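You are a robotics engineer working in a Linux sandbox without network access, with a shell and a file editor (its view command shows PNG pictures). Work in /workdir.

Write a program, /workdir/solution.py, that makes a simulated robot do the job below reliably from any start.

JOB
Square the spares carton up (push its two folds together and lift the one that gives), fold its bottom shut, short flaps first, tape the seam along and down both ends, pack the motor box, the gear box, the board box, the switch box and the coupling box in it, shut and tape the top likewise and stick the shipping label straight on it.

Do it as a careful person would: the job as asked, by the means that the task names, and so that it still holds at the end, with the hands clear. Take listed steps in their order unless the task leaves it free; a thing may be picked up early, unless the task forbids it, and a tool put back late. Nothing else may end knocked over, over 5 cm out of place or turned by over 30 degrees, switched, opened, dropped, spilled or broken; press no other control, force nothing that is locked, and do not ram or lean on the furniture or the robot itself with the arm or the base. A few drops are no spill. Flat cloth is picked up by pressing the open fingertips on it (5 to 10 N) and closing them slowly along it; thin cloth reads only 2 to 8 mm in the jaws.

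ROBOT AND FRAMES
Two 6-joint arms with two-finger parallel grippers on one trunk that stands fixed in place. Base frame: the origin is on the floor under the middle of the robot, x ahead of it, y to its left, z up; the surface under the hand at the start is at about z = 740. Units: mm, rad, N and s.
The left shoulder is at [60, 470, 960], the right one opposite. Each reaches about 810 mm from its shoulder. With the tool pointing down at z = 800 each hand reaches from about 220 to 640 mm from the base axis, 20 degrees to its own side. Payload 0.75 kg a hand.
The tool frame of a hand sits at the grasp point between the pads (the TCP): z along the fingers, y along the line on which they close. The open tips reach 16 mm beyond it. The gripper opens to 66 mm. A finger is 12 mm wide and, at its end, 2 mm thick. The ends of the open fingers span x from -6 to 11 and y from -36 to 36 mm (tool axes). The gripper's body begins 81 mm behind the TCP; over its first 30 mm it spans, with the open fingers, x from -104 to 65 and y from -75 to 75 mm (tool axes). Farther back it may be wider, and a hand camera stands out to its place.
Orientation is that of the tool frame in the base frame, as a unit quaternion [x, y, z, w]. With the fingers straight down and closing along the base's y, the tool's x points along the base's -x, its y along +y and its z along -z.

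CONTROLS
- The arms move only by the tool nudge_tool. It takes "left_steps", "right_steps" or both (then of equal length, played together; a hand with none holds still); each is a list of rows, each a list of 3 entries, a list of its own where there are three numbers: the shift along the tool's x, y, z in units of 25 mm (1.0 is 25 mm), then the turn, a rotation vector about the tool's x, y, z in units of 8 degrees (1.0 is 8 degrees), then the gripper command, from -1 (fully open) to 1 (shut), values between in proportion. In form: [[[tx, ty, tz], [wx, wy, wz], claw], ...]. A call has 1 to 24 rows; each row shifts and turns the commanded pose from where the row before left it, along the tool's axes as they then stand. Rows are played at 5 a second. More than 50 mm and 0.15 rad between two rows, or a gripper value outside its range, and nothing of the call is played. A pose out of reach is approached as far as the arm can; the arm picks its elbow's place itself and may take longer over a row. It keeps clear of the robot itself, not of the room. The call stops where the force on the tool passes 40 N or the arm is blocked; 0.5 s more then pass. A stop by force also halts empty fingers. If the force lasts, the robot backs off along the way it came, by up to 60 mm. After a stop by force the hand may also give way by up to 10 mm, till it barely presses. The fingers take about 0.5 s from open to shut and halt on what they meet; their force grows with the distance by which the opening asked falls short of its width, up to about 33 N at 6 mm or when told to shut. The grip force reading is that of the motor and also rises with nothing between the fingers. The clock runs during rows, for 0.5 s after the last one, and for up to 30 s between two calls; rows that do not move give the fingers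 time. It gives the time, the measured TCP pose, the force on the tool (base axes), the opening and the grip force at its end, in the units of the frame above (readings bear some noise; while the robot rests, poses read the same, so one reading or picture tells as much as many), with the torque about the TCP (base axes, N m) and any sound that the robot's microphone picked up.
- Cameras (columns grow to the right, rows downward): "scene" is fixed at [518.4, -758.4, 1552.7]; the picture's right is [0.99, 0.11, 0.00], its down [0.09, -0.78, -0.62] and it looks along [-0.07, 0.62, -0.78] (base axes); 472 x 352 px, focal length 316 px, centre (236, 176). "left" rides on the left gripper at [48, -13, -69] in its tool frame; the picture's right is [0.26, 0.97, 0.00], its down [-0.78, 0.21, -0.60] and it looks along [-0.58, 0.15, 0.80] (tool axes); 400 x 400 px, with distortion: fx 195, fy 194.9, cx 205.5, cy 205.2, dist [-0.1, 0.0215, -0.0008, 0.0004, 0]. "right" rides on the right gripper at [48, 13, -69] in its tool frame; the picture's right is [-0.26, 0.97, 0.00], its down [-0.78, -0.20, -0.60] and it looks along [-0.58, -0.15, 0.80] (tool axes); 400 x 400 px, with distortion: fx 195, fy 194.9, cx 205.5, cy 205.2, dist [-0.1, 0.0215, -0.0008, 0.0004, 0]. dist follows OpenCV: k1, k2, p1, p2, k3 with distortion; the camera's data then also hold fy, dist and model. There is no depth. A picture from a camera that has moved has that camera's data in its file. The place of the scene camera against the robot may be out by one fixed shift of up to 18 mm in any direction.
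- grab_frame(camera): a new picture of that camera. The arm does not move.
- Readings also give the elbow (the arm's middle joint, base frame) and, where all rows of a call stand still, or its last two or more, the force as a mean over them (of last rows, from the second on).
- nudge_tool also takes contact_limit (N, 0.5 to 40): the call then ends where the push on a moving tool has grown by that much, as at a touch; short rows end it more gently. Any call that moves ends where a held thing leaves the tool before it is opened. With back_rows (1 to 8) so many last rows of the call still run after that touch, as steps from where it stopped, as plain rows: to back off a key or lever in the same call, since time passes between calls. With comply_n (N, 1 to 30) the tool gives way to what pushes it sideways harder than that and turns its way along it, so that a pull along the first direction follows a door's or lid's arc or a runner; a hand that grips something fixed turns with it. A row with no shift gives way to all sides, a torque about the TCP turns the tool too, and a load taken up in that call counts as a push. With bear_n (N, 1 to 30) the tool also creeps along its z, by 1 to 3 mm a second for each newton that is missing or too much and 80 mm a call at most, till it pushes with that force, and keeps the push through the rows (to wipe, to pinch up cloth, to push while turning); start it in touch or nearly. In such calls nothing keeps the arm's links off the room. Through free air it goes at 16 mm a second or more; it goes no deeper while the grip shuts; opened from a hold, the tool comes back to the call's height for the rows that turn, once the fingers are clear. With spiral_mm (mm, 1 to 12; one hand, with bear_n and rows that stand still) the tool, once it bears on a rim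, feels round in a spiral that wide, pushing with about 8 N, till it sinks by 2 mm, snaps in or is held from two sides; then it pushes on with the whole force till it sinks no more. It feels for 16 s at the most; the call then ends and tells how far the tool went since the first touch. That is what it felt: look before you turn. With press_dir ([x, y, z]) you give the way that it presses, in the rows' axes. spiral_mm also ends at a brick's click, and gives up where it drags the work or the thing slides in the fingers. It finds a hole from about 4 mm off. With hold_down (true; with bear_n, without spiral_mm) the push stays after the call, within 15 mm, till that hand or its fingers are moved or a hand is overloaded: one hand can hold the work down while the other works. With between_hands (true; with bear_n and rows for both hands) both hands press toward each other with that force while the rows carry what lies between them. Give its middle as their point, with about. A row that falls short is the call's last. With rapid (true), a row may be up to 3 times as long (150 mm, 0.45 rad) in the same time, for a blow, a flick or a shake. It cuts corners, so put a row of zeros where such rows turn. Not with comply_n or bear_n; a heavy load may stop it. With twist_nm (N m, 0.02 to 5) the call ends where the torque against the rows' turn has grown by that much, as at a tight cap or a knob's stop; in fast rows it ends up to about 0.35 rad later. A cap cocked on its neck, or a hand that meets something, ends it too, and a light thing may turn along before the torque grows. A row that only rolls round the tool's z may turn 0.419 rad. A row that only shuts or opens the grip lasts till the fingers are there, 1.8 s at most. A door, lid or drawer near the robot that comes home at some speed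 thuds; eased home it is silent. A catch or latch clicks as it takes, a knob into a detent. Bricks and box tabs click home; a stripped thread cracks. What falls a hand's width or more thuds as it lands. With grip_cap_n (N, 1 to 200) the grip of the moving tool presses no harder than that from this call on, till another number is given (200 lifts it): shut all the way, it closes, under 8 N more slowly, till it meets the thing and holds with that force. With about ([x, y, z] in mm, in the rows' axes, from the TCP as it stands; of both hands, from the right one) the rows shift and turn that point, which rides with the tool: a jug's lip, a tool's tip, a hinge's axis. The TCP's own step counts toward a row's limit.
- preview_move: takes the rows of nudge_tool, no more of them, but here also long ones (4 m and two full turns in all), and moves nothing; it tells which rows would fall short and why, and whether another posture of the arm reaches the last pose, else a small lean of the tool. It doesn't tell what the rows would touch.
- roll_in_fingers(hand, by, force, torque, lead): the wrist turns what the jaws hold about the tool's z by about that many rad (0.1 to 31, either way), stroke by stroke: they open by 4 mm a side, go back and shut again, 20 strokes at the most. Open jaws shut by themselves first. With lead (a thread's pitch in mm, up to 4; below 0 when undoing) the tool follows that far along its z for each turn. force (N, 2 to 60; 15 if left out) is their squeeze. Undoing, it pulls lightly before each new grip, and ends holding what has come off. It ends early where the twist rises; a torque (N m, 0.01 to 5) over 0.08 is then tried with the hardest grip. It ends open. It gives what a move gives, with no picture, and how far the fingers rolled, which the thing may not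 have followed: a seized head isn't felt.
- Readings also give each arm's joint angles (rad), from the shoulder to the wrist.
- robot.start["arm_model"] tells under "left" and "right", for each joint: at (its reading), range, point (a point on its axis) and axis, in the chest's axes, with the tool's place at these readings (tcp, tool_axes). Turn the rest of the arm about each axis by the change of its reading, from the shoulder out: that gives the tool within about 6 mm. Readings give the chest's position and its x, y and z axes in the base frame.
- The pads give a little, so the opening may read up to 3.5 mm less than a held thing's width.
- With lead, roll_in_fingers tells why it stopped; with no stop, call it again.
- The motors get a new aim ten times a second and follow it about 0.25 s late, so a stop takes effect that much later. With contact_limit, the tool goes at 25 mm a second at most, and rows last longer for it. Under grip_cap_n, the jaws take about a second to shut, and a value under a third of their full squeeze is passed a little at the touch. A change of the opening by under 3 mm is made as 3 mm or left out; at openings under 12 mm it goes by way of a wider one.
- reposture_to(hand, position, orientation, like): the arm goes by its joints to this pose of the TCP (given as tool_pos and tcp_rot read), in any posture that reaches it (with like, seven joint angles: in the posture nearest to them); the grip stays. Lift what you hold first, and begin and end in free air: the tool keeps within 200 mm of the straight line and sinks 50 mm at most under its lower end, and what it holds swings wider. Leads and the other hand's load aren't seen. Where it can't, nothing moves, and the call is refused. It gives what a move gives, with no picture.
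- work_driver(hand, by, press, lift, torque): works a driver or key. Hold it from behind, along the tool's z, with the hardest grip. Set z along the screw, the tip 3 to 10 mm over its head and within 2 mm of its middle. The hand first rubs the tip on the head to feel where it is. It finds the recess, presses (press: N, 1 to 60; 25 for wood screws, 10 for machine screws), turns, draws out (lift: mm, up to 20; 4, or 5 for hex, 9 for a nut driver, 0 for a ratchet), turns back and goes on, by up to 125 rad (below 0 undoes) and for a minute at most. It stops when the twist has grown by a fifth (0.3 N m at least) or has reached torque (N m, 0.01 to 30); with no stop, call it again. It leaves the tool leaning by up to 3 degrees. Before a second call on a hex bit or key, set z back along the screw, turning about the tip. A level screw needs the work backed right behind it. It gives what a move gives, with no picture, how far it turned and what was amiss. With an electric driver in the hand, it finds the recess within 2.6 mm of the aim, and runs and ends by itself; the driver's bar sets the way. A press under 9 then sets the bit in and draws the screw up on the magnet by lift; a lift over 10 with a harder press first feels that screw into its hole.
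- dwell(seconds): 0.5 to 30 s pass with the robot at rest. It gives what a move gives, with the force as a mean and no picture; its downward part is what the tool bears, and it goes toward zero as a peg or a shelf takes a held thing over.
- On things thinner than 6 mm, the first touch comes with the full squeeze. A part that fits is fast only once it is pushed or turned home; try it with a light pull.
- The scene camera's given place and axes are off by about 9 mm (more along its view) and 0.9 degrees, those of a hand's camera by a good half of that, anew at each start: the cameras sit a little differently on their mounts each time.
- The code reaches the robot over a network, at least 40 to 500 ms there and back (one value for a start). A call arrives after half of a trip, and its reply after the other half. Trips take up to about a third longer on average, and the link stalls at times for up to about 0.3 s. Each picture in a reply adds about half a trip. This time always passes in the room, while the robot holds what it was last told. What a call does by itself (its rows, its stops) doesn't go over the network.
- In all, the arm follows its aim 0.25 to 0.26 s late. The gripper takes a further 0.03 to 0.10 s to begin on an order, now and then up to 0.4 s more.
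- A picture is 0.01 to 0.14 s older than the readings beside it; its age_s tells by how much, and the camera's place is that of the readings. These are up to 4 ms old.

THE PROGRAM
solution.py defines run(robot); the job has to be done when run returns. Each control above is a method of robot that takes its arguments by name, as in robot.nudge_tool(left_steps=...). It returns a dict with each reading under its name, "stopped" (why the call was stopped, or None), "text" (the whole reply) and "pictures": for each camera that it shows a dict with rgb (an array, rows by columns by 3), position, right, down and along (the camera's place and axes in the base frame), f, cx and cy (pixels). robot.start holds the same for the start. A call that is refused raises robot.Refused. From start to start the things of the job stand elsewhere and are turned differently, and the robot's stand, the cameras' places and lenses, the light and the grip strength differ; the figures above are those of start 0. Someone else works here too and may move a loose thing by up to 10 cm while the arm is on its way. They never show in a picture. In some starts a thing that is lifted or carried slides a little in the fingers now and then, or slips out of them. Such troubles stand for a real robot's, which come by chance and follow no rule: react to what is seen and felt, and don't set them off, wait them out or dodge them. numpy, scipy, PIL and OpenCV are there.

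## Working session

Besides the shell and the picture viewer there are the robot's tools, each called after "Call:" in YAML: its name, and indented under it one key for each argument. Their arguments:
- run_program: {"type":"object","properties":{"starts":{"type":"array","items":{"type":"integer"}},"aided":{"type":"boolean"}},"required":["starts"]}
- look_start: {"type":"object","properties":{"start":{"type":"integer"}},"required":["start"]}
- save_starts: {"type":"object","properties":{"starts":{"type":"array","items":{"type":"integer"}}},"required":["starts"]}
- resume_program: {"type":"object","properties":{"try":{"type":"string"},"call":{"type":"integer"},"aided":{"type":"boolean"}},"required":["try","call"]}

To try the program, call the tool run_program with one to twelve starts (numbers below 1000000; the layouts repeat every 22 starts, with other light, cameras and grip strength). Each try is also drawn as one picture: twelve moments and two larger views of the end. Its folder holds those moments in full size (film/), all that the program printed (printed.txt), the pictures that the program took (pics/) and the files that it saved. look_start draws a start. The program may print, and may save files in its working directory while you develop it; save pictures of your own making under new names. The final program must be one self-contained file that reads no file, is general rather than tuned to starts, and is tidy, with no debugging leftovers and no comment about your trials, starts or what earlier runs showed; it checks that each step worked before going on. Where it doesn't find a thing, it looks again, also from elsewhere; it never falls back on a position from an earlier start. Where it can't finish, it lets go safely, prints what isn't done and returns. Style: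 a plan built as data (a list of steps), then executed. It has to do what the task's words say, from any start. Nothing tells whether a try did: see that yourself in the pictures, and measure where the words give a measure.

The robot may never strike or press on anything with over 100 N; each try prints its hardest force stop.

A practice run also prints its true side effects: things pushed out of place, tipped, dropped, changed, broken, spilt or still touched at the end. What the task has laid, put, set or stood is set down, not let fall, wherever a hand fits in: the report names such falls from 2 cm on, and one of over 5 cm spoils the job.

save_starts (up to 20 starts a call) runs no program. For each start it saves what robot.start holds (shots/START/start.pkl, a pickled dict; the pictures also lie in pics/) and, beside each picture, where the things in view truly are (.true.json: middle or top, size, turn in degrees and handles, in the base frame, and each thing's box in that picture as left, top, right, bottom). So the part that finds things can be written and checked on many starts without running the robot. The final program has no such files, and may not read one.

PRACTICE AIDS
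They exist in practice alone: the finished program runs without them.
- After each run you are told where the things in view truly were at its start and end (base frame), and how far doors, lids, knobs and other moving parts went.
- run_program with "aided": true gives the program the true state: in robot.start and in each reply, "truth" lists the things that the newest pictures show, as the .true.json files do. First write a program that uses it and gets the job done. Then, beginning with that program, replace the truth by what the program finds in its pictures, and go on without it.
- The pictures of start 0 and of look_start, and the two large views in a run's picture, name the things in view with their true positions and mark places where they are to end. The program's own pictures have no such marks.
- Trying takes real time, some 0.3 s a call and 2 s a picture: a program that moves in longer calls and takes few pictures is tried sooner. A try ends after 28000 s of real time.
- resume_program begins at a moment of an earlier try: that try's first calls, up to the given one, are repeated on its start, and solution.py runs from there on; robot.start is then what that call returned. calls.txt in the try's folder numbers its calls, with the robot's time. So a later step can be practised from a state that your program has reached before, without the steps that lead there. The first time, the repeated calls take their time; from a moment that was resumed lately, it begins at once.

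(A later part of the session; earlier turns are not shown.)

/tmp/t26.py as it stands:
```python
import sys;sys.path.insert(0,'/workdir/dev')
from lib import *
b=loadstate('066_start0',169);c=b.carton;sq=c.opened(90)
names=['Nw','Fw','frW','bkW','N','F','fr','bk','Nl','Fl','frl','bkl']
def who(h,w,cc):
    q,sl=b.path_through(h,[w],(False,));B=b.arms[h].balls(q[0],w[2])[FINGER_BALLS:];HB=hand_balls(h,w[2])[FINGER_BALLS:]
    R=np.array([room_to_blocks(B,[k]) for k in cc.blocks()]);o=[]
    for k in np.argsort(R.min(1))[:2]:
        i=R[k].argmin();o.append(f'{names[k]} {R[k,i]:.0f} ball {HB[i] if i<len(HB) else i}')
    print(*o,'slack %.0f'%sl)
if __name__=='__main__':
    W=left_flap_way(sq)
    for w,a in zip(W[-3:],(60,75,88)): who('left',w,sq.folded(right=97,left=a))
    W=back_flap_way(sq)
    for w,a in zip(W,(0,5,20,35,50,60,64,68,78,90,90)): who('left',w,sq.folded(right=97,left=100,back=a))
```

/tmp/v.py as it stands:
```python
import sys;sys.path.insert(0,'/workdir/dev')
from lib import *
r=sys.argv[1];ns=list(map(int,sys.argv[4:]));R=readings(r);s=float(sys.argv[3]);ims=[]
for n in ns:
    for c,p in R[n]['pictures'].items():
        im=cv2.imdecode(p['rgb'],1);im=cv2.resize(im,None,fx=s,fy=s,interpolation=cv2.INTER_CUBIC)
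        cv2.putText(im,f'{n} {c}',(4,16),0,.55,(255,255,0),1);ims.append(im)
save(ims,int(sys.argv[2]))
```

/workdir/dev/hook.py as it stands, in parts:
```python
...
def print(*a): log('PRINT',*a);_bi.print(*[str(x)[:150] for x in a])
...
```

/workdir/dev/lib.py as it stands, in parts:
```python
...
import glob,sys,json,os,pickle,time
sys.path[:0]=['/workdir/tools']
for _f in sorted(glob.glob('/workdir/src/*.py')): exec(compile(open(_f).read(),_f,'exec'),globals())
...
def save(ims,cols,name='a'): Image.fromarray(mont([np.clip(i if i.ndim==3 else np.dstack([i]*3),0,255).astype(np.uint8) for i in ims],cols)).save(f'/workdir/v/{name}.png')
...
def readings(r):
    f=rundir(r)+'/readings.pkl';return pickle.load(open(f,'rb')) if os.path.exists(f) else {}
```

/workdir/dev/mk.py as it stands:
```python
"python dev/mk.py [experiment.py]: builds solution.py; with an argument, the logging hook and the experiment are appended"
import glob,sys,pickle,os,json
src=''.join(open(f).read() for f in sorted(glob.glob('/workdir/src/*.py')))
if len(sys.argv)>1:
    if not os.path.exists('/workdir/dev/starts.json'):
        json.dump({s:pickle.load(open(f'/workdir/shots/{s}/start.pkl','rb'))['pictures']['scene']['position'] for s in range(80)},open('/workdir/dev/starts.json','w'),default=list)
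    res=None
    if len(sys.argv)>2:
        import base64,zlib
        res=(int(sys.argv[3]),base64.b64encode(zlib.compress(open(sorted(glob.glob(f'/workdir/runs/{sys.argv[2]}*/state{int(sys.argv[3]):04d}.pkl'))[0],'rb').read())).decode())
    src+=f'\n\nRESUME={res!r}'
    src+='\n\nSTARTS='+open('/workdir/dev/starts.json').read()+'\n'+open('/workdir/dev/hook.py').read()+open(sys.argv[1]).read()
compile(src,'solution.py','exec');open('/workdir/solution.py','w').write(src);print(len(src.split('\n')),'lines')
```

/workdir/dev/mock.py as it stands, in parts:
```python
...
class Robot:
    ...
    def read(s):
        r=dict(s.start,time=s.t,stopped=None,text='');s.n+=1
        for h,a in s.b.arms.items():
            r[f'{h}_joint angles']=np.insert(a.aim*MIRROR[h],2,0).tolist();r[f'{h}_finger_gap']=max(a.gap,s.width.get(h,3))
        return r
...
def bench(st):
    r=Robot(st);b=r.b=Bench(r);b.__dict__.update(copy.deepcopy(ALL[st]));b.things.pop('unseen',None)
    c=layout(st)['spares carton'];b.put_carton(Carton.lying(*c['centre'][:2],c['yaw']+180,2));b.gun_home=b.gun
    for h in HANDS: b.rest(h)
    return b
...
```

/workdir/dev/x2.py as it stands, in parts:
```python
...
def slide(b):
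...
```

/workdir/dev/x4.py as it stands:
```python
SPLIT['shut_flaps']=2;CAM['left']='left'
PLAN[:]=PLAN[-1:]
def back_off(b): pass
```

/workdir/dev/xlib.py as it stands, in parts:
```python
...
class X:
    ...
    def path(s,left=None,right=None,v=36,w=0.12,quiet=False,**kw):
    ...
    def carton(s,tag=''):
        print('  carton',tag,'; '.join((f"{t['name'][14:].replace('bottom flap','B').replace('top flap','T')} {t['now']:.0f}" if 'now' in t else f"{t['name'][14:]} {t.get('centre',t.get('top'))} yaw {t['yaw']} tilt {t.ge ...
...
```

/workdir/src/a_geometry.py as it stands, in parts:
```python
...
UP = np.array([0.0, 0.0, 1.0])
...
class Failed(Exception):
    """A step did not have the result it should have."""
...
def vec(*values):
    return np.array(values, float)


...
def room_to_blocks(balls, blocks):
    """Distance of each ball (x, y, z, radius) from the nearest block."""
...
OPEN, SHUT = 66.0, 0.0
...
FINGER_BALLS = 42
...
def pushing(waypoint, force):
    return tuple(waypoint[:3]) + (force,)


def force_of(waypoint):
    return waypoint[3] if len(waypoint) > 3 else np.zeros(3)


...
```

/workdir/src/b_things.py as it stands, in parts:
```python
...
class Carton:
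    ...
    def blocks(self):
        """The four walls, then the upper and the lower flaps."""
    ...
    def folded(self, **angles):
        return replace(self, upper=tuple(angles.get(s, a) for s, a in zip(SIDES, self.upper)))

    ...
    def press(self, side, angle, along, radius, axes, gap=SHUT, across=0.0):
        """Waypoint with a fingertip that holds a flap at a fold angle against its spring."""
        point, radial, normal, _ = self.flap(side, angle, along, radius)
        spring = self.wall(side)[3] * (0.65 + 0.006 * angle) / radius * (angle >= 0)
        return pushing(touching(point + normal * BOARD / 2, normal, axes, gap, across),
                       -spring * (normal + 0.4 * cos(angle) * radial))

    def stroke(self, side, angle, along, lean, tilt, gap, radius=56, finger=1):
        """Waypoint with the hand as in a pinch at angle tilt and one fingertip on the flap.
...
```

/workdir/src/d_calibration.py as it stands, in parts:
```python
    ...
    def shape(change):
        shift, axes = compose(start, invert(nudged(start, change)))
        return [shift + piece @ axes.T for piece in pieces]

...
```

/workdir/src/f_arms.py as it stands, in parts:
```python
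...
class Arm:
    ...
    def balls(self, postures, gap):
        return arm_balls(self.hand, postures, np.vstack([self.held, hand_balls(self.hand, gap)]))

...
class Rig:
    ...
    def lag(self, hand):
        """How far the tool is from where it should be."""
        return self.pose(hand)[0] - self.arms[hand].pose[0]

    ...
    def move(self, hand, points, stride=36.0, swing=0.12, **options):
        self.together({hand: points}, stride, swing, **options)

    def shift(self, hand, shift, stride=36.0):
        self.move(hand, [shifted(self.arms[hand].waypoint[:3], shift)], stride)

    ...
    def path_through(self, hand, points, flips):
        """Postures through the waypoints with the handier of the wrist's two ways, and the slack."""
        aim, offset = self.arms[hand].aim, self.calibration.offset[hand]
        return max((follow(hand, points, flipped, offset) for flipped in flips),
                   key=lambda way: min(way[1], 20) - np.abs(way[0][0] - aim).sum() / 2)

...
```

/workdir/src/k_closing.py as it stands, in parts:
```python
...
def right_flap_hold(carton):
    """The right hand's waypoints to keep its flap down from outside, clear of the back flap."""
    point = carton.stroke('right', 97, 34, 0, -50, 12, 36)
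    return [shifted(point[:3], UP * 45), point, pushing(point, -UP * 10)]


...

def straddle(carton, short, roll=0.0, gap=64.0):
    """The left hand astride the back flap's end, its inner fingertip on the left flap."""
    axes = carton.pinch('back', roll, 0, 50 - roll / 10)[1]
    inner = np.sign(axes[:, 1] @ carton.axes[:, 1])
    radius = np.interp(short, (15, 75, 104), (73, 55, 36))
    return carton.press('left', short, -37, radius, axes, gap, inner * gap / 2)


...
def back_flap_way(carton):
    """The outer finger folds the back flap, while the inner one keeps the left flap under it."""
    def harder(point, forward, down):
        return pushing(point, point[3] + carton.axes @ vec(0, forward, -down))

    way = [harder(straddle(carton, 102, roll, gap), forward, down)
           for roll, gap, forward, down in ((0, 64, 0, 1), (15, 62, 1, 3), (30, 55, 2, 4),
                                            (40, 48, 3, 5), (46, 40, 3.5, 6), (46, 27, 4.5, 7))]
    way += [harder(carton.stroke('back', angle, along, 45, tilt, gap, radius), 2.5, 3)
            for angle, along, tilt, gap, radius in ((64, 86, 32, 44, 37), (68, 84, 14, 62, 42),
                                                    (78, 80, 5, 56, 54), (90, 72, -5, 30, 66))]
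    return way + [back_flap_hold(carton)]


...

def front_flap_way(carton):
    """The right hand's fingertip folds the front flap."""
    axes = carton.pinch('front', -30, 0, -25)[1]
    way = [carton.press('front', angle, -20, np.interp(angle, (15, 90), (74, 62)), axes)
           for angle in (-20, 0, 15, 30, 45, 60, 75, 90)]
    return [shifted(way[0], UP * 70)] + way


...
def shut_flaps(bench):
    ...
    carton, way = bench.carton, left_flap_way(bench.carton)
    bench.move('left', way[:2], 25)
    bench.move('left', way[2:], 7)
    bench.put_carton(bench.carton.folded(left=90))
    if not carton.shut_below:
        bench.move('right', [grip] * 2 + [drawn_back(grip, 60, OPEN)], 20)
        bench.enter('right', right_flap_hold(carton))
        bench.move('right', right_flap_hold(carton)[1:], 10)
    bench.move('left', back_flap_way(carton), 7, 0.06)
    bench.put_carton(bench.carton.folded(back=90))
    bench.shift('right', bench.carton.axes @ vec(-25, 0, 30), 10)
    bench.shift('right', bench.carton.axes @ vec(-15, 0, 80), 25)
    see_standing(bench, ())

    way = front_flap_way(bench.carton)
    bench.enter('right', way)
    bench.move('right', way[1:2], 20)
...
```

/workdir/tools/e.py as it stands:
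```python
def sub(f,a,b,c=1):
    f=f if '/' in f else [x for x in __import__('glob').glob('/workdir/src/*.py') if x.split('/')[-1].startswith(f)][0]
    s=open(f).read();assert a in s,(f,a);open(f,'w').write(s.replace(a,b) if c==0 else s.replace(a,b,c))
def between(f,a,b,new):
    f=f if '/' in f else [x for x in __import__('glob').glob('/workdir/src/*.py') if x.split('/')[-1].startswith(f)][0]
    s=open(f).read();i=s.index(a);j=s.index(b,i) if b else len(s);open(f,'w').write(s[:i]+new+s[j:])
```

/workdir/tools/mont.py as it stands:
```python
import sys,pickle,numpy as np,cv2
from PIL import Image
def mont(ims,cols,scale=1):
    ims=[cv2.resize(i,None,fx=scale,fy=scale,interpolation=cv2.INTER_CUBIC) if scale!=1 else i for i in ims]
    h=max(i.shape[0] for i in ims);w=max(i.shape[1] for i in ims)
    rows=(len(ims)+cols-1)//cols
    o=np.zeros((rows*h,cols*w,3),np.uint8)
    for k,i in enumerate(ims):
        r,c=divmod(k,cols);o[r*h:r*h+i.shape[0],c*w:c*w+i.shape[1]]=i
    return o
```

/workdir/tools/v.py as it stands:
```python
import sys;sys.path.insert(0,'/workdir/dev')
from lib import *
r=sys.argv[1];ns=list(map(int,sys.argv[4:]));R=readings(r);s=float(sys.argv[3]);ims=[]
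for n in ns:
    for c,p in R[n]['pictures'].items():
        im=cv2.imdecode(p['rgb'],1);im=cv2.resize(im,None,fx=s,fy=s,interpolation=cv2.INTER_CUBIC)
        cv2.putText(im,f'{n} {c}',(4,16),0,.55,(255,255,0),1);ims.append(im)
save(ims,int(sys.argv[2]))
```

```bash
cd /workdir; dev/p 081 220 | tail -n +50
```

```text
#223 t420 shut_flaps:1953 | l lag(0,1,-5) r0 g64.4 F(1,-1,-1) est(0,0,0) rd18
    snap 224:  [374, -237, 876] y-58.0 t90; backW 92; frontT 2; leftB 15; leftW 88; rightB 78; rightW 88
#226 t422 shut_flaps:1953 | l lag(-1,1,-4) r1 g64.4 F(1,-1,-2) est(2,-2,-2) rd18
    snap 227:  [374, -237, 876] y-58.0 t90; backW 92; frontT 2; leftB 46; leftW 88; rightB 78; rightW 88
#229 t426 shut_flaps:1953 | l lag(-1,0,4) r0 g64.4 F(0,0,-3) est(2,-3,-5) rd13
    snap 230:  [374, -237, 876] y-58.0 t90; backW 92; leftB 70; leftW 88; rightB 78; rightW 88
#232 t428 shut_flaps:1953 | l lag(0,-1,12) r1 g64.4 F(0,0,-4) est(3,-4,-8) rd17
    snap 233:  [374, -237, 876] y-58.0 t90; backW 92; leftB 71; leftW 88; rightB 78; rightW 88
#235 t431 shut_flaps:1956 | r lag(-1,0,-5) r1 g65.8 F(0,0,0) est(1,0,4) rd5
    snap 236:  [374, -237, 876] y-58.0 t90; backW 92; leftB 74; leftW 88; rightB 78; rightW 88
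#237 t433 shut_flaps:1956 | r lag(1,0,0) r0 g65.8 F(0,0,0) est(0,0,-1) rd5
    snap 238:  [374, -237, 876] y-58.0 t90; backW 92; leftB 75; leftW 88; rightB 78; rightW 88
#240 t440 shut_flaps:1958 | r lag(6,-2,7) r1 g9.5 F(0,0,-10) est(-1,1,-14) rd27
    snap 241:  [376, -236, 876] y-58.0 t90; backW 92; leftB 75; leftW 88; rightB 84; rightW 88
#242 t443 shut_flaps:1959 | l lag(-1,4,-10) r2 g64.4 F(-1,0,-9) est(1,-4,-7) rd6
    snap 243:  [375, -236, 876] y-58.0 t90; backB 2; backW 92; leftB 118; leftW 88; rightB 106; rightW 88
#245 t447 shut_flaps:1959 | l lag(6,5,0) r1 g47.0 F(-3,-1,-11) est(-4,-2,-10) rd24
    snap 246:  [374, -238, 876] y-58.0 t90; backB 30; backW 92; leftB 106; leftW 88; rightB 106; rightW 88
#248 t449 shut_flaps:1959 | l lag(15,9,2) r2 g26.0 F(-4,-2,-13) est(-8,-1,-13) rd26
    snap 249:  [373, -238, 876] y-58.0 t90; backB 45; backW 92; leftB 105; leftW 88; rightB 106; rightW 88
#251 t454 shut_flaps:1959 | l lag(19,16,-5) r2 g64.7 F(-3,-2,-9) est(-6,-5,-8) rd10
    snap 252:  [372, -239, 876] y-58.0 t90; backB 35; backW 92; leftB 105; leftW 88; rightB 105; rightW 88
#254 t457 shut_flaps:1959 | l lag(44,31,6) r4 g31.4 F(-2,-1,-7) est(-5,-12,-10) rd26
    snap 255:  [370, -243, 876] y-57.0 t90; backB 26; backW 92; leftB 105; leftW 88; rightB 105; rightW 88
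#257 t459 shut_flaps:1959 | l lag(45,35,-17) r5 g4.5 F(0,0,-13) est(-4,-10,-8) rd21
    snap 258:  [369, -245, 876] y-56.0 t90; backB -3; backW 92; leftB 102; leftW 88; rightB 106; rightW 88
#260 t462 shut_flaps:1961 | r lag(-2,6,-7) r2 g12.3 F(0,0,0) est(3,-2,4) rd7
    snap 261:  [348, -266, 884] y-55.0 t94; backW 92; leftB 98; leftW 88; rightB 79; rightW 88
#262 t464 shut_flaps:1962 | r lag(0,0,3) r1 g12.3 F(0,0,0) est(0,0,-2) rd13
    snap 263:  [348, -266, 884] y-55.0 t94; backW 92; leftB 98; leftW 88; rightB 78; rightW 88
  #264 see [ 452.1 -194.   121.9   90. ] -> [ 422.7 -218.4  121.    90. ] front [ 348.2 -263.3  877.5] | truth  [348, -266, 884] y-55.0 t94; backW 92; leftB 98; leftW 88; rightB 78; rightW 88
#266 t470 shut_flaps:1967 | r lag(0,1,2) r0 g0.0 F(0,0,0) est(1,1,0) rd4
    snap 267:  [348, -266, 884] y-55.0 t94; backB -2; backT -24; backW 92; leftB 98; leftW 88; rightB 78
#268 t473 shut_flaps:1968 | r lag(2,-1,0) r0 g0.0 F(2,1,-2) est(2,2,-3) rd10
    snap 269:  [348, -266, 884] y-55.0 t94; backT -24; backW 92; frontB 9; leftB 98; leftW 88; rightB 78
#270 t475 shut_flaps:1968 | r lag(0,-4,0) r0 g0.0 F(1,1,-3) est(4,5,-5) rd18
    snap 271:  [373, -267, 895] y-50.0 t97; backT -22; backW 92; frontB 22; leftB 98; leftW 88; rightB 78; rightW 88
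#272 t478 shut_flaps:1968 | r lag(-3,-4,-5) r1 g0.0 F(1,0,-4) est(4,4,-3) rd15
    snap 273:  [397, -248, 876] y-50.0 t90; backB -5; backT 10; backW 92; frontB 17; leftB 98; leftW 88; rightB 78; rightW 88
#274 t480 shut_flaps:1968 | r lag(-4,-4,-3) r1 g0.0 F(0,0,-5) est(6,6,-5) rd17
    snap 275:  [400, -245, 876] y-50.0 t91; backB -5; backW 92; frontB 9; leftB 98; leftW 88; rightB 78; rightW 88
#276 STOP ['shut_flaps:1970'] stopped in row 3 (left hand): the arm was blocked; the commanded pose is now the [-11.9  12.1  -2.1]
PRINT trouble in "fold the bottom shut": stopped in row 3 (left hand): the arm was blocked; the commanded pose is now the measured one
   cpu 2 site [ 452.6 -194.1  119.6]
MARK 276
PRINT not done: fold the bottom shut
```

```bash
cd /workdir && python - <<'EOF'
import sys;sys.path.insert(0,'/workdir/tools')
from e import *
sub('f_','''    def shift(self, hand, shift, stride=36.0):''','''    def insist(self, hand, points, direction, most, stride, swing=0.12):
        """Move through the waypoints, pushing along a direction by up to most N more to keep up."""
        extra = 0.0
        for point in points:
            extra /= 2
            for _ in range(4):
                self.move(hand, [pushing(point, force_of(point) + direction * extra)], stride, swing)
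                behind = -self.lag(hand) @ direction
                if behind < 5 or extra == most:
                    break
                extra = min(extra + 0.5 + behind / 6, most)
            if behind > 18:
                raise Failed(f'the {hand} hand is held back')

    def shift(self, hand, shift, stride=36.0):''')
between('k_','''    way = [harder(straddle''','''    return way + [back_flap_hold''','''    way = [harder(straddle(carton, 102, roll, gap), forward, down)
           for roll, gap, forward, down in ((0, 64, 0, 2), (25, 58, 2, 3), (43, 46, 5, 5),
                                            (46, 31, 7, 6))]
    way += [harder(carton.stroke('back', angle, along, 45, tilt, gap, radius), forward, 2)
            for angle, along, tilt, gap, radius, forward in (
                (64, 86, 30, 46, 42, 5), (70, 84, 14, 60, 48, 4), (80, 80, 4, 54, 58, 3),
                (90, 72, -5, 30, 66, 1.5))]
''')
sub('k_',"bench.move('left', back_flap_way(carton), 7, 0.06)","bench.insist('left', back_flap_way(carton), carton.axes[:, 1], 5, 7, 0.06)")
EOF
sed -n '/^def back_flap_way/,/^def back_flap_hold/p' src/k_closing.py
sed -i 's/(0,5,20,35,50,60,64,68,78,90,90)/(0,15,35,55,64,70,80,90,90)/' /tmp/t26.py; python /tmp/t26.py; python dev/mk.py dev/x4.py 066_start0 169
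```

```text
def back_flap_way(carton):
    """The outer finger folds the back flap, while the inner one keeps the left flap under it."""
    def harder(point, forward, down):
        return pushing(point, point[3] + carton.axes @ vec(0, forward, -down))

    way = [harder(straddle(carton, 102, roll, gap), forward, down)
           for roll, gap, forward, down in ((0, 64, 0, 2), (25, 58, 2, 3), (43, 46, 5, 5),
                                            (46, 31, 7, 6))]
    way += [harder(carton.stroke('back', angle, along, 45, tilt, gap, radius), forward, 2)
            for angle, along, tilt, gap, radius, forward in (
                (64, 86, 30, 46, 42, 5), (70, 84, 14, 60, 48, 4), (80, 80, 4, 54, 58, 3),
                (90, 72, -5, 30, 66, 1.5))]
    return way + [back_flap_hold(carton)]


def back_flap_hold(carton):
bk 20 ball [ -7.  21. -91.  15.] N 59 ball [ 49. -13. -75.  14.] slack 39
bk 10 ball [ -7.  21. -91.  15.] Nw 46 ball [ 49. -13. -75.  14.] slack 41
bk 16 ball [ -7.  21. -91.  15.] Nw 43 ball [ 49. -13. -75.  14.] slack 49
bk 25 ball [ -7.  21. -91.  15.] Nw 47 ball [ 49. -13. -75.  14.] slack 57
bk 24 ball [ -7.  42. -91.  15.] Nw 46 ball [  7. -63. -91.  15.] slack 55
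fr 20 ball [ -82.    0. -107.   27.] Nw 25 ball [ -7. -63. -91.  15.] slack 49
fr 5 ball [ -82.    0. -107.   27.] Nw 18 ball [ -7. -63. -91.  15.] slack 48
fr 23 ball [ -7. -63. -91.  15.] bk 45 ball [  7.   0. -91.  15.] slack 44
fr 21 ball [ -7. -63. -91.  15.] bk 49 ball [ 49. -13. -75.  14.] slack 41
fr 19 ball [ -7. -63. -91.  15.] bk 51 ball [ 49. -13. -75.  14.] slack 37
fr 27 ball [ -7. -63. -91.  15.] Nw 46 ball [ 49. -13. -75.  14.] slack 32
Nw 45 ball [ 49. -13. -75.  14.] N 45 ball [ 49. -13. -75.  14.] slack 30
2270 lines
```

Call:
resume_program:
  try: "066_start0"
  call: 169
  aided: true

```text
start 0: the program ran to its end; ended at 478 s after 117 calls; force stops 1, the hardest at 40 N; side effects: sc carton back bottom is still touched; picture: runs/082_start0/film.png
truly, at the start (base frame, mm): spares carton middle [420.0, -255.0, 742.0], turned -71.0 degrees; motor box middle [376.0, -40.0, 763.0], turned -94.0 degrees; spares carton inside top [378.0, -269.0, 828.0], turned -71.0 degrees; gear box middle [441.0, 102.0, 756.0], turned 21.0 degrees; board box middle [501.0, -26.0, 751.0], turned -78.0 degrees; switch box middle [379.0, 196.0, 753.0], turned 48.0 degrees; coupling box middle [593.0, -156.0, 755.0], turned 106.0 degrees; shipping label middle [557.0, 163.0, 815.0], turned -75.0 degrees; spares carton left bottom flap middle [323.0, -251.0, 749.0], turned to 0.0 degrees (shut 90.0, open 0.0); spares carton left wall middle [408.0, -221.0, 749.0], turned to 2.0 degrees (shut 90.0, open 0.0); spares carton front bottom flap middle [331.0, -286.0, 742.0], turned to 0.0 degrees (shut 90.0, open 0.0); spares carton left top flap middle [493.0, -192.0, 749.0], turned to 0.0 degrees (shut 90.0, open 0.0); spares carton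 front top flap middle [508.0, -223.0, 742.0], turned to 0.0 degrees (shut 90.0, open 0.0); spares carton back bottom flap middle [388.0, -446.0, 752.0], turned to 0.0 degrees (shut 90.0, open 0.0); spares carton back wall middle [476.0, -415.0, 752.0], turned to 178.0 degrees (shut 90.0, open 0.0); label feeder middle [582.0, 169.0, 777.0], turned -75.0 degrees
truly, at the end (base frame, mm): spares carton middle [388.0, -275.0, 914.0], turned -64.0 degrees; spares carton inside top [458.0, -220.0, 954.0], turned -64.0 degrees; shipping label middle [557.0, 163.0, 815.0], turned -75.0 degrees; spares carton left bottom flap middle [427.0, -154.0, 922.0], turned to 89.7 degrees (shut 90.0, open 0.0); spares carton right bottom flap middle [487.0, -282.0, 990.0], turned to 89.7 degrees (shut 90.0, open 0.0); spares carton right wall middle [514.0, -335.0, 967.0], turned to 90.5 degrees (shut 90.0, open 0.0); spares carton left wall middle [419.0, -137.0, 861.0], turned to 90.5 degrees (shut 90.0, open 0.0); spares carton back bottom flap middle [495.0, -197.0, 960.0], turned to 89.4 degrees (shut 90.0, open 0.0); spares carton front bottom flap middle [370.0, -238.0, 998.0], turned to -1.1 degrees (shut 90.0, open 0.0); spares carton back wall middle [544.0, -198.0, 914.0], turned to 89.5 degrees (shut 90.0, open 0.0); spares carton right top flap middle [531.0, -370.0, 886.0], turned to 0.0 degrees (shut 90.0, open 0.0); spares carton front top flap middle [408.0, -311.0, 829.0], turned to 2.0 degrees (shut 90.0, open 0.0); label feeder middle [582.0, 169.0, 777.0], turned -75.0 degrees; leaflet middle [848.0, -249.0, 873.0], turned -72.0 degrees; red tape gun middle [524.0, -646.0, 769.0], turned 10.0 degrees
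truly, parts that move: spares carton left bottom flap turns from 90 (shut) to 0 (open) degrees: 0 at the start, -8.7 to 122.1 on the way, 89.7 at the end; spares carton left wall turns from 90 (shut) to 0 (open) degrees: 2 at the start, 2 to 130 on the way, 90.5 at the end; spares carton front bottom flap turns from 90 (shut) to 0 (open) degrees: 0 at the start, -4.6 to 1.1 on the way, -1.1 at the end; spares carton left top flap turns from 90 (shut) to 0 (open) degrees: 0 at the start, -1.4 to 0 on the way, -0.6 at the end; spares carton front top flap turns from 90 (shut) to 0 (open) degrees: 0 at the start, 0 to 2 on the way, 2 at the end; spares carton back bottom flap turns from 90 (shut) to 0 (open) degrees: 0 at the start, -0.6 to 90.7 on the way, 89.4 at the end; spares carton back wall turns from 90 (shut) to 0 (open) degrees: 178 at the start, 50 to 178 on the way, 89.5 at the end; spares carton right bottom flap turns from 90 (shut) to 0 (open) degrees: -0 at the start, -0.2 to 144.5 on the way, 89.7 at the end
trouble in "fold the bottom shut": stopped in row 4 (left hand): the force on the tool passed its limit at 40 N (the readings are from after the stop)
not done: fold the bottom shut
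```

```bash
cd /workdir; dev/p 082 220 | tail -n +54
```

```text
#229 t425 shut_flaps:1968 | l lag(0,0,3) r0 g64.1 F(0,0,-3) est(1,-1,-4) rd11
    snap 230:  [374, -238, 876] y-58.0 t90; backW 92; leftB 70; leftW 88; rightB 78; rightW 88
#232 t427 shut_flaps:1968 | l lag(1,-1,12) r1 g64.1 F(0,0,-4) est(3,-4,-8) rd16
    snap 233:  [374, -238, 876] y-58.0 t90; backT 2; backW 92; leftB 71; leftW 88; rightB 78; rightW 88
#235 t430 shut_flaps:1971 | r lag(0,0,-7) r1 g65.8 F(0,0,0) est(0,-1,5) rd4
    snap 236:  [374, -238, 876] y-58.0 t90; backW 92; leftB 74; leftW 88; rightB 78; rightW 88
#237 t432 shut_flaps:1971 | r lag(1,0,2) r0 g65.8 F(0,0,0) est(1,1,-1) rd5
    snap 238:  [374, -238, 876] y-58.0 t90; backW 92; leftB 74; leftW 88; rightB 78; rightW 88
#240 t438 shut_flaps:1973 | r lag(5,-1,6) r1 g9.8 F(0,0,-10) est(0,1,-13) rd25
    snap 241:  [376, -238, 876] y-58.0 t90; backW 92; leftB 75; leftW 88; rightB 86; rightW 88
#242 t440 insist:1146 | l lag(-3,2,-14) r2 g64.1 F(0,1,-8) est(0,1,-5) rd16
    snap 243:  [375, -238, 876] y-58.0 t90; backW 92; leftB 122; leftW 88; rightB 105; rightW 88
#245 t444 insist:1146 | l lag(3,4,-8) r3 g58.0 F(-2,0,-9) est(-3,0,-6) rd15
    snap 246:  [375, -238, 876] y-58.0 t90; backB 14; backW 92; leftB 113; leftW 88; rightB 106; rightW 88
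#248 t447 insist:1146 | l lag(6,3,0) r1 g44.2 F(-5,-2,-11) est(-6,-1,-9) rd24
    snap 249:  [374, -239, 876] y-58.0 t90; backB 33; backW 92; leftB 108; leftW 88; rightB 106; rightW 88
#251 t449 insist:1146 | l lag(6,3,0) r1 g44.5 F(-6,-3,-11) est(-7,-3,-9) rd27
    snap 252:  [374, -239, 876] y-58.0 t90; backB 33; backW 92; leftB 108; leftW 88; rightB 106; rightW 88
#254 t451 insist:1146 | l lag(6,3,1) r1 g44.5 F(-7,-4,-11) est(-9,-4,-9) rd23
    snap 255:  [373, -240, 876] y-58.0 t90; backB 33; backW 92; leftB 107; leftW 88; rightB 105; rightW 88
#257 t453 insist:1146 | l lag(5,0,1) r1 g44.2 F(-9,-5,-11) est(-12,-2,-9) rd22
    snap 258:  [373, -240, 876] y-58.0 t90; backB 34; backW 92; leftB 107; leftW 88; rightB 105; rightW 88
#260 t455 insist:1146 | l lag(5,0,1) r1 g29.4 F(-8,-4,-12) est(-14,2,-10) rd25
    snap 261:  [372, -241, 876] y-58.0 t90; backB 51; backW 92; leftB 107; leftW 88; rightB 105; rightW 88
#263 t458 insist:1146 | l lag(7,4,-4) r1 g45.1 F(-7,-4,-8) est(-12,1,-7) rd11
    snap 264:  [371, -242, 876] y-58.0 t90; backB 58; backW 92; leftB 107; leftW 88; rightB 105; rightW 88
#266 t460 insist:1146 | l lag(6,4,-4) r0 g45.1 F(-8,-5,-8) est(-12,-1,-6) rd12
    snap 267:  [371, -242, 876] y-58.0 t90; backB 58; backW 92; leftB 107; leftW 88; rightB 105; rightW 88
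#269 t462 insist:1146 | l lag(-1,0,-5) r1 g44.8 F(-10,-6,-8) est(-12,-3,-5) rd11
    snap 270:  [370, -242, 876] y-57.0 t90; backB 78; backW 92; leftB 106; leftW 88; rightB 105; rightW 88
#272 t466 insist:1146 | l lag(-35,-16,-16) r4 g60.2 F(-6,-4,-7) est(-1,-1,-4) rd4
    snap 273:  [371, -242, 876] y-57.0 t90; backB 89; frontB -4; leftB 106; leftW 88; rightB 106; rightW 88
#275 t468 insist:1146 | l lag(-26,-11,-13) r3 g54.6 F(-4,-2,-7) est(0,-1,-4) rd20
    snap 276:  [372, -241, 876] y-57.0 t90; backB 91; backW 92; leftB 105; leftW 88; rightB 106; rightW 88
#278 t470 insist:1146 | l lag(-21,-9,-4) r2 g29.4 F(-2,-1,-6) est(3,-4,-6) rd20
    snap 279:  [372, -241, 876] y-57.0 t90; backB 91; leftB 105; leftW 88; rightB 106; rightW 88
#281 t473 insist:1146 | l lag(-18,-7,-4) r3 g0.0 F(0,0,-13) est(6,-5,-13) rd26
    snap 282:  [373, -241, 876] y-57.0 t90; backB 91; leftB 105; leftW 88; rightB 106; rightW 88
#284 t476 shut_flaps:1976 | r lag(-4,19,-11) r2 g12.9 F(0,0,0) est(2,-7,8) rd20
    snap 285:  [381, -248, 885] y-56.0 t90; backB 90; leftB 90; leftW 88; rightB 90; rightW 88
#286 STOP ['shut_flaps:1977'] stopped in row 4 (left hand): the force on the tool passed its limit at 40 N (th [6.2 0.8 4.9]
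PRINT trouble in "fold the bottom shut": stopped in row 4 (left hand): the force on the tool passed its limit at 40 N (the readings are from after the stop); the commanded pose is now the measured one
   cpu 2 site [ 452.6 -194.1  119.6]
MARK 286
PRINT not done: fold the bottom shut
```

```bash
cd /workdir && python tools/v.py 082 3 1.4 270 282 285 271 274 283
```

```text
(no output)
```

View /workdir/v/a.png

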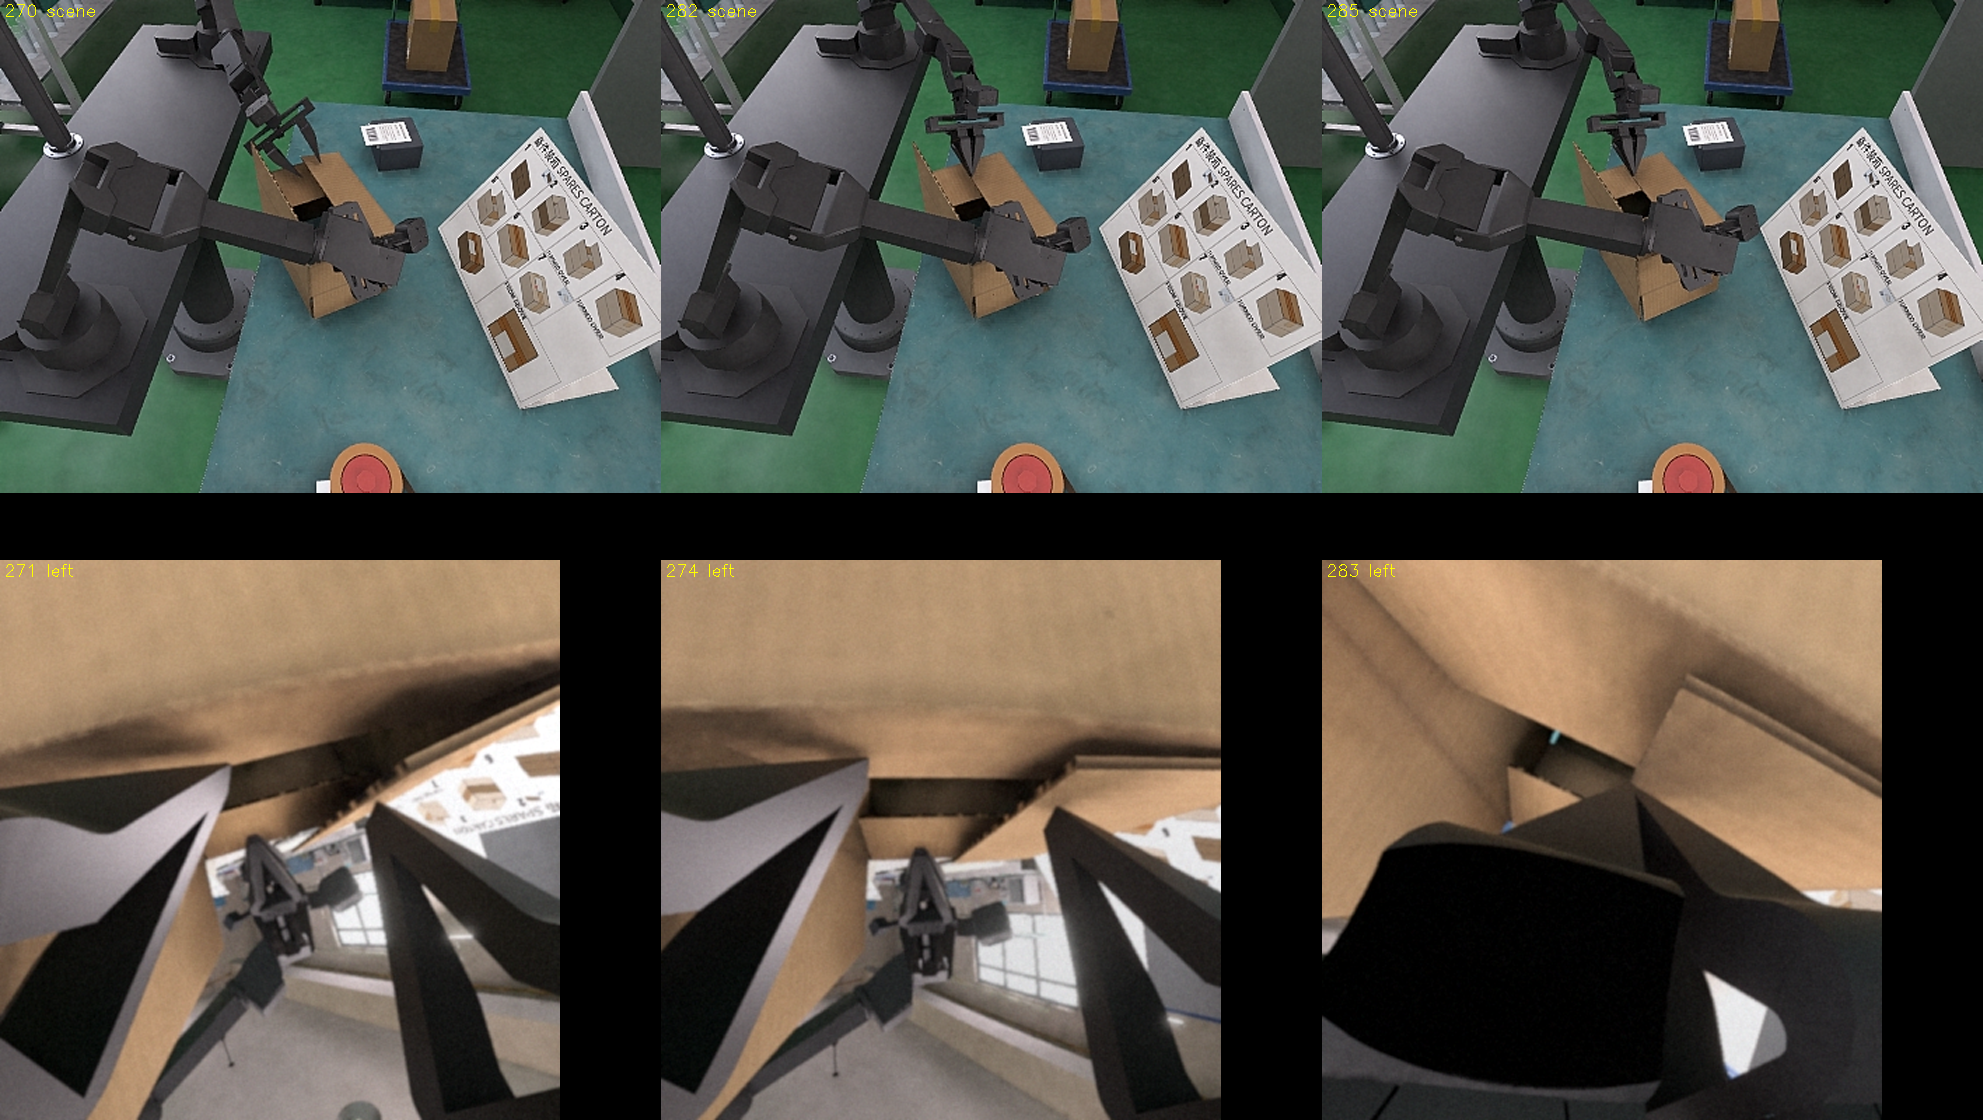

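```bash
cd /workdir && ls runs/082_start0/film | tail -5; python - <<'EOF'
import cv2
im=cv2.imread('/workdir/runs/082_start0/film.png');print(im.shape)
h=im.shape[0]
cv2.imwrite('/workdir/v/a.png',im[int(h*0.5):])
EOF
```

```text
07_432s.png
08_448s.png
09_458s.png
10_468s.png
11_478s.png
(1000, 1280, 3)
```

View /workdir/v/a.png

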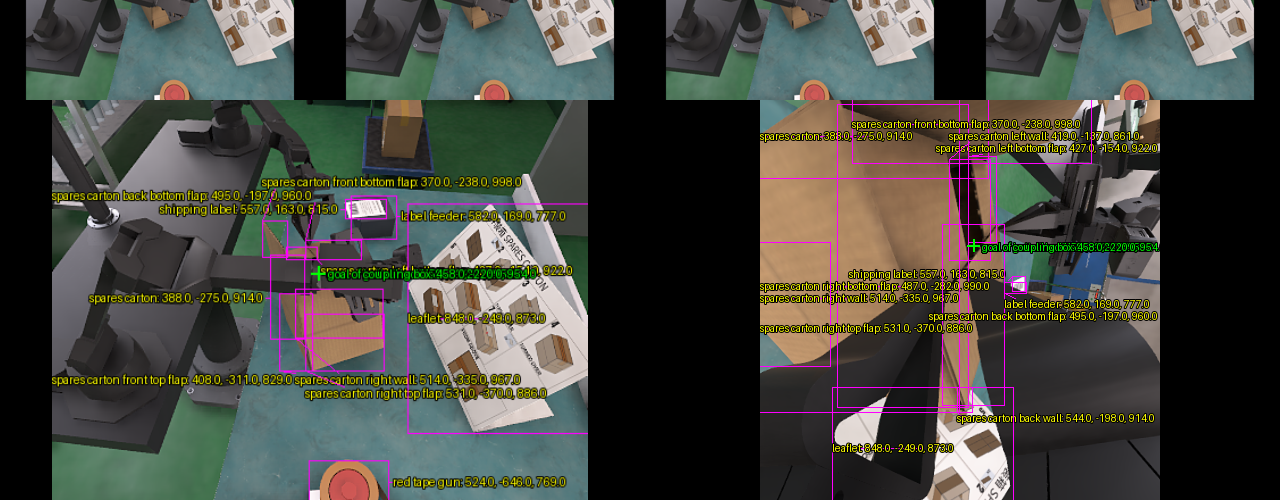

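```bash
cd /workdir && python - <<'EOF'
import sys;sys.path.insert(0,'/workdir/dev')
from lib import *
R=readings('082')
print([(n,list(R[n]['pictures'])) for n in range(236,287) if n in R and R[n]['pictures']])
for n in (239,240,242,281,284,286): print(n,R[n]['right_finger_gap'],R[n]['right_grasp_force'],R[n]['right_tool_pos'],R[n]['right_contact_force'])
ims=[cv2.resize(cv2.imdecode(R[n]['pictures']['left']['rgb'],1)[170:300,130:270],None,fx=4,fy=4,interpolation=cv2.INTER_CUBIC) for n in (244,271,274,277)]
f=cv2.imread('/workdir/runs/082_start0/film.png')[600:1000,760:1160]
ims.append(cv2.resize(f[130:260,130:270],None,fx=4,fy=4));ims.append(cv2.resize(f,(560,520)))
save(ims,3)
EOF
```

```text
[(236, ['scene']), (238, ['scene']), (241, ['scene']), (243, ['scene']), (244, ['left']), (246, ['scene']), (247, ['left']), (249, ['scene']), (250, ['left']), (252, ['scene']), (253, ['left']), (255, ['scene']), (256, ['left']), (258, ['scene']), (259, ['left']), (261, ['scene']), (262, ['left']), (264, ['scene']), (265, ['left']), (267, ['scene']), (268, ['left']), (270, ['scene']), (271, ['left']), (273, ['scene']), (274, ['left']), (276, ['scene']), (277, ['left']), (279, ['scene']), (280, ['left']), (282, ['scene']), (283, ['left']), (285, ['scene'])]
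239 12.3 0.1 [477.0, -293.2, 986.8] [-7.5, 0.0, -0.1]
240 9.8 0.1 [479.8, -294.5, 946.1] [0.2, -1.9, 24.5]
242 10.4 0.0 [479.5, -294.7, 935.3] [2.6, 1.4, 15.4]
281 10.6 0.1 [478.3, -296.0, 935.1] [-1.5, -0.6, 14.1]
284 12.9 1.9 [484.2, -295.5, 959.6] [-15.4, 6.6, -11.8]
286 12.3 0.1 [496.0, -315.5, 1035.0] [6.2, 0.8, 4.9]
```

View /workdir/v/a.png

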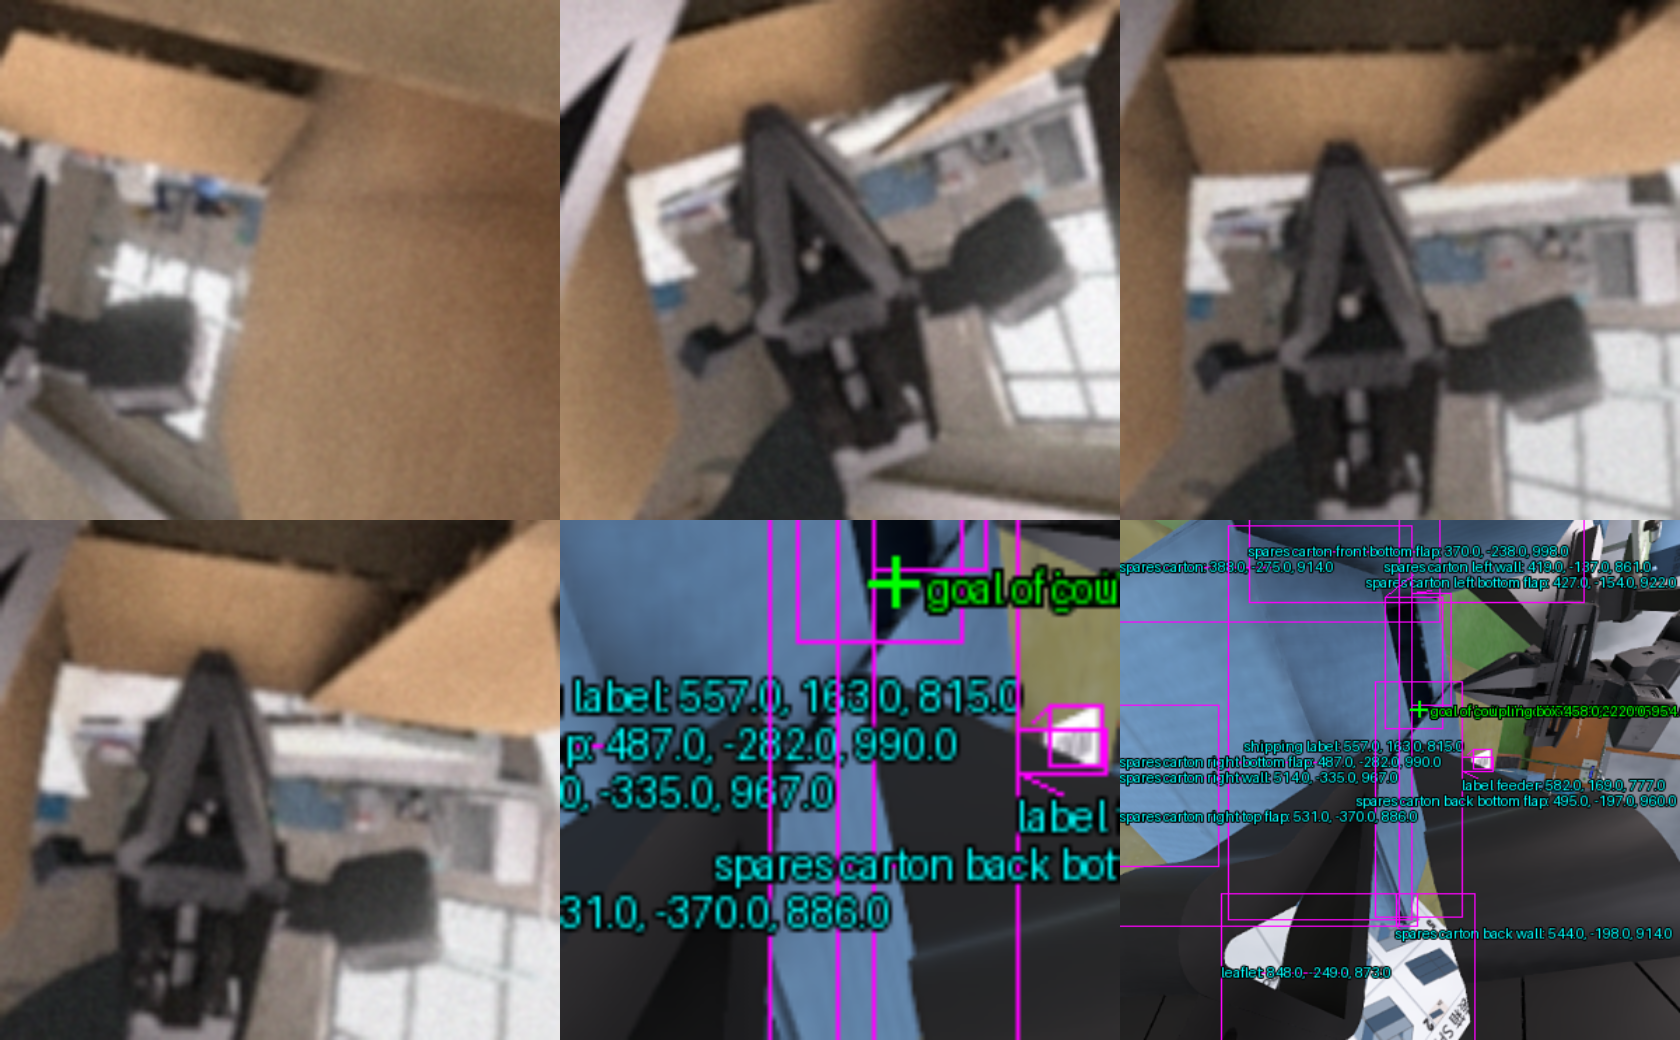

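```bash
cd /workdir && python - <<'EOF'
import sys;sys.path.insert(0,'/workdir/tools')
from e import *
between('f_','''    def insist(self''','''    def shift(self, hand, shift''','''    def slide(self, hand, point, direction, stride):
        """Slide on a face to a waypoint, pushing along a direction as its friction asks."""
        for _ in range(6):
            self.move(hand, [point], stride)
            behind = -self.lag(hand) @ direction
            if abs(behind) < 6:
                return
            point = pushing(point, point[3] + direction * np.clip(behind / 5, -3, 3))
        raise Failed(f'the {hand} hand is held back')

''')
s=open('src/k_closing.py').read()
a=s.index('def back_flap_way(');b=s.index('def front_flap_way(')
s=s[:a]+'''def back_flap_way(carton):
    """The outer finger folds the back flap, while the inner one keeps the left flap under it."""
    def harder(point, forward, down):
        return pushing(point, point[3] + carton.axes @ vec(0, forward, -down))

    way = [harder(straddle(carton, 100, roll, gap), forward, down)
           for roll, gap, forward, down in ((0, 66, 0, 2), (25, 62, 2, 2), (44, 49, 5, 4),
                                            (46, 36, 7.5, 5))]
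    return way + [harder(carton.stroke('back', angle, along, 45, tilt, gap, radius), forward, down)
                  for angle, along, tilt, gap, radius, forward, down in (
                      (66, 86, 42, 32, 36, 4, 4), (69, 86, 18, 56, 38, 3.5, 1),
                      (80, 84, 4, 62, 42, 2.5, 1), (90, 80, -6, 54, 48, 2.5, 1),
                      (90, 70, -10, 12, 67, 2, 1))]


def back_flap_hold(carton):
    return pushing(carton.stroke('back', 90, 70, 45, -12, SHUT, 67), -UP * 13)


'''+s[b:]
open('src/k_closing.py','w').write(s)
sub('k_',"roll=0.0, gap=64.0","roll=0.0, gap=OPEN")
sub('k_',"carton.press('left', short, -37,","carton.press('left', short, -34,")
sub('k_',"carton.stroke('right', 97, 34, 0, -50, 12, 36)","carton.stroke('right', 97, 36, 0, -35, SHUT, 38)")
sub('k_',"pushing(point, -UP * 10)]","pushing(point, -UP * 8)]")
sub('k_',"""    bench.insist('left', back_flap_way(carton), carton.axes[:, 1], 5, 7, 0.06)
""","""    way = back_flap_way(carton)
    bench.move('left', way[:-1], 7, 0.06)
    bench.slide('left', way[-1], carton.axes[:, 1], 7)
    bench.move('left', [back_flap_hold(carton)], 7)
""")
EOF
sed -i 's/(0,15,35,55,64,70,80,90,90)/(0,15,35,53,66,69,80,90,90)/' /tmp/t26.py; cat >> /tmp/t26.py <<'EOF'
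    for a in (0,15,30,45,60,75,90): who('right',right_flap_hold(sq)[1],sq.folded(right=97,left=100,back=a))
EOF
python /tmp/t26.py; python dev/mk.py dev/x4.py 066_start0 169
```

```text
bk 20 ball [ -7.  21. -91.  15.] N 59 ball [ 49. -13. -75.  14.] slack 39
bk 10 ball [ -7.  21. -91.  15.] Nw 46 ball [ 49. -13. -75.  14.] slack 41
bk 16 ball [ -7.  21. -91.  15.] Nw 43 ball [ 49. -13. -75.  14.] slack 50
bk 24 ball [ -7.  21. -91.  15.] Nw 46 ball [ 49. -13. -75.  14.] slack 59
bk 23 ball [ -7.  42. -91.  15.] Nw 46 ball [  7. -63. -91.  15.] slack 53
fr 17 ball [ -82.    0. -107.   27.] Nw 24 ball [ -7. -63. -91.  15.] slack 47
fr 6 ball [ -82.    0. -107.   27.] Nw 19 ball [ -7. -63. -91.  15.] slack 46
fr 15 ball [ -82.    0. -107.   27.] Nw 27 ball [ -7. -63. -91.  15.] slack 47
fr 26 ball [ -7. -63. -91.  15.] bk 49 ball [ 49. -13. -75.  14.] slack 44
fr 30 ball [ -7. -63. -91.  15.] bk 51 ball [ 49. -13. -75.  14.] slack 42
fr 38 ball [ -7. -63. -91.  15.] Nw 53 ball [ 49. -13. -75.  14.] slack 39
fr 42 ball [ -7. -63. -91.  15.] Nw 45 ball [ 49. -13. -75.  14.] slack 30
fr -5 ball [ 49.  13. -75.  14.] bk 25 ball [ -82.    0. -107.   27.] slack 99
fr -5 ball [ 49.  13. -75.  14.] bk 15 ball [ -82.    0. -107.   27.] slack 99
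fr -5 ball [ 49.  13. -75.  14.] bk 15 ball [ -82.    0. -107.   27.] slack 99
fr -5 ball [ 49.  13. -75.  14.] bk 27 ball [ -82.    0. -107.   27.] slack 99
fr -5 ball [ 49.  13. -75.  14.] bk 45 ball [ -82.    0. -107.   27.] slack 99
fr -5 ball [ 49.  13. -75.  14.] bk 56 ball [ -7.   0. -91.  15.] slack 99
fr -5 ball [ 49.  13. -75.  14.] frW 62 ball [ 49.  13. -75.  14.] slack 99
2269 lines
```

```bash
cd /workdir && cat > /tmp/t27.py <<'EOF'
exec(open('/tmp/t26.py').read().split("if __name__")[0])
for tilt,lean,along,r in itertools.product((-35,-40,-45),(0,-8),(28,36),(36,)):
    w=sq.stroke('right',97,along,lean,tilt,SHUT,r);q,sl=b.path_through('right',[w],(False,));B=b.arms['right'].balls(q[0],0)
    print(tilt,lean,along,r,'fr %.0f'%room_to_blocks(B,[sq.blocks()[6]]).min(),'bk %.0f'%min(room_to_blocks(B[FINGER_BALLS:],[sq.folded(back=a).blocks()[7]]).min() for a in range(0,91,10)),'fing %.0f'%min(room_to_blocks(B[:FINGER_BALLS],[sq.folded(back=a).blocks()[7]]).min() for a in range(0,91,10)))
EOF
python /tmp/t27.py
```

```text
-35 0 28 36 fr 2 bk 15 fing 9
-35 0 36 36 fr -3 bk 16 fing 16
-35 -8 28 36 fr 12 bk 5 fing 5
-35 -8 36 36 fr 6 bk 6 fing 11
-40 0 28 36 fr 7 bk 22 fing 9
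-40 0 36 36 fr 4 bk 22 fing 16
-40 -8 28 36 fr 17 bk 13 fing 4
-40 -8 36 36 fr 12 bk 13 fing 11
-45 0 28 36 fr 13 bk 29 fing 9
-45 0 36 36 fr 10 bk 29 fing 16
-45 -8 28 36 fr 22 bk 20 fing 4
-45 -8 36 36 fr 18 bk 20 fing 11
```

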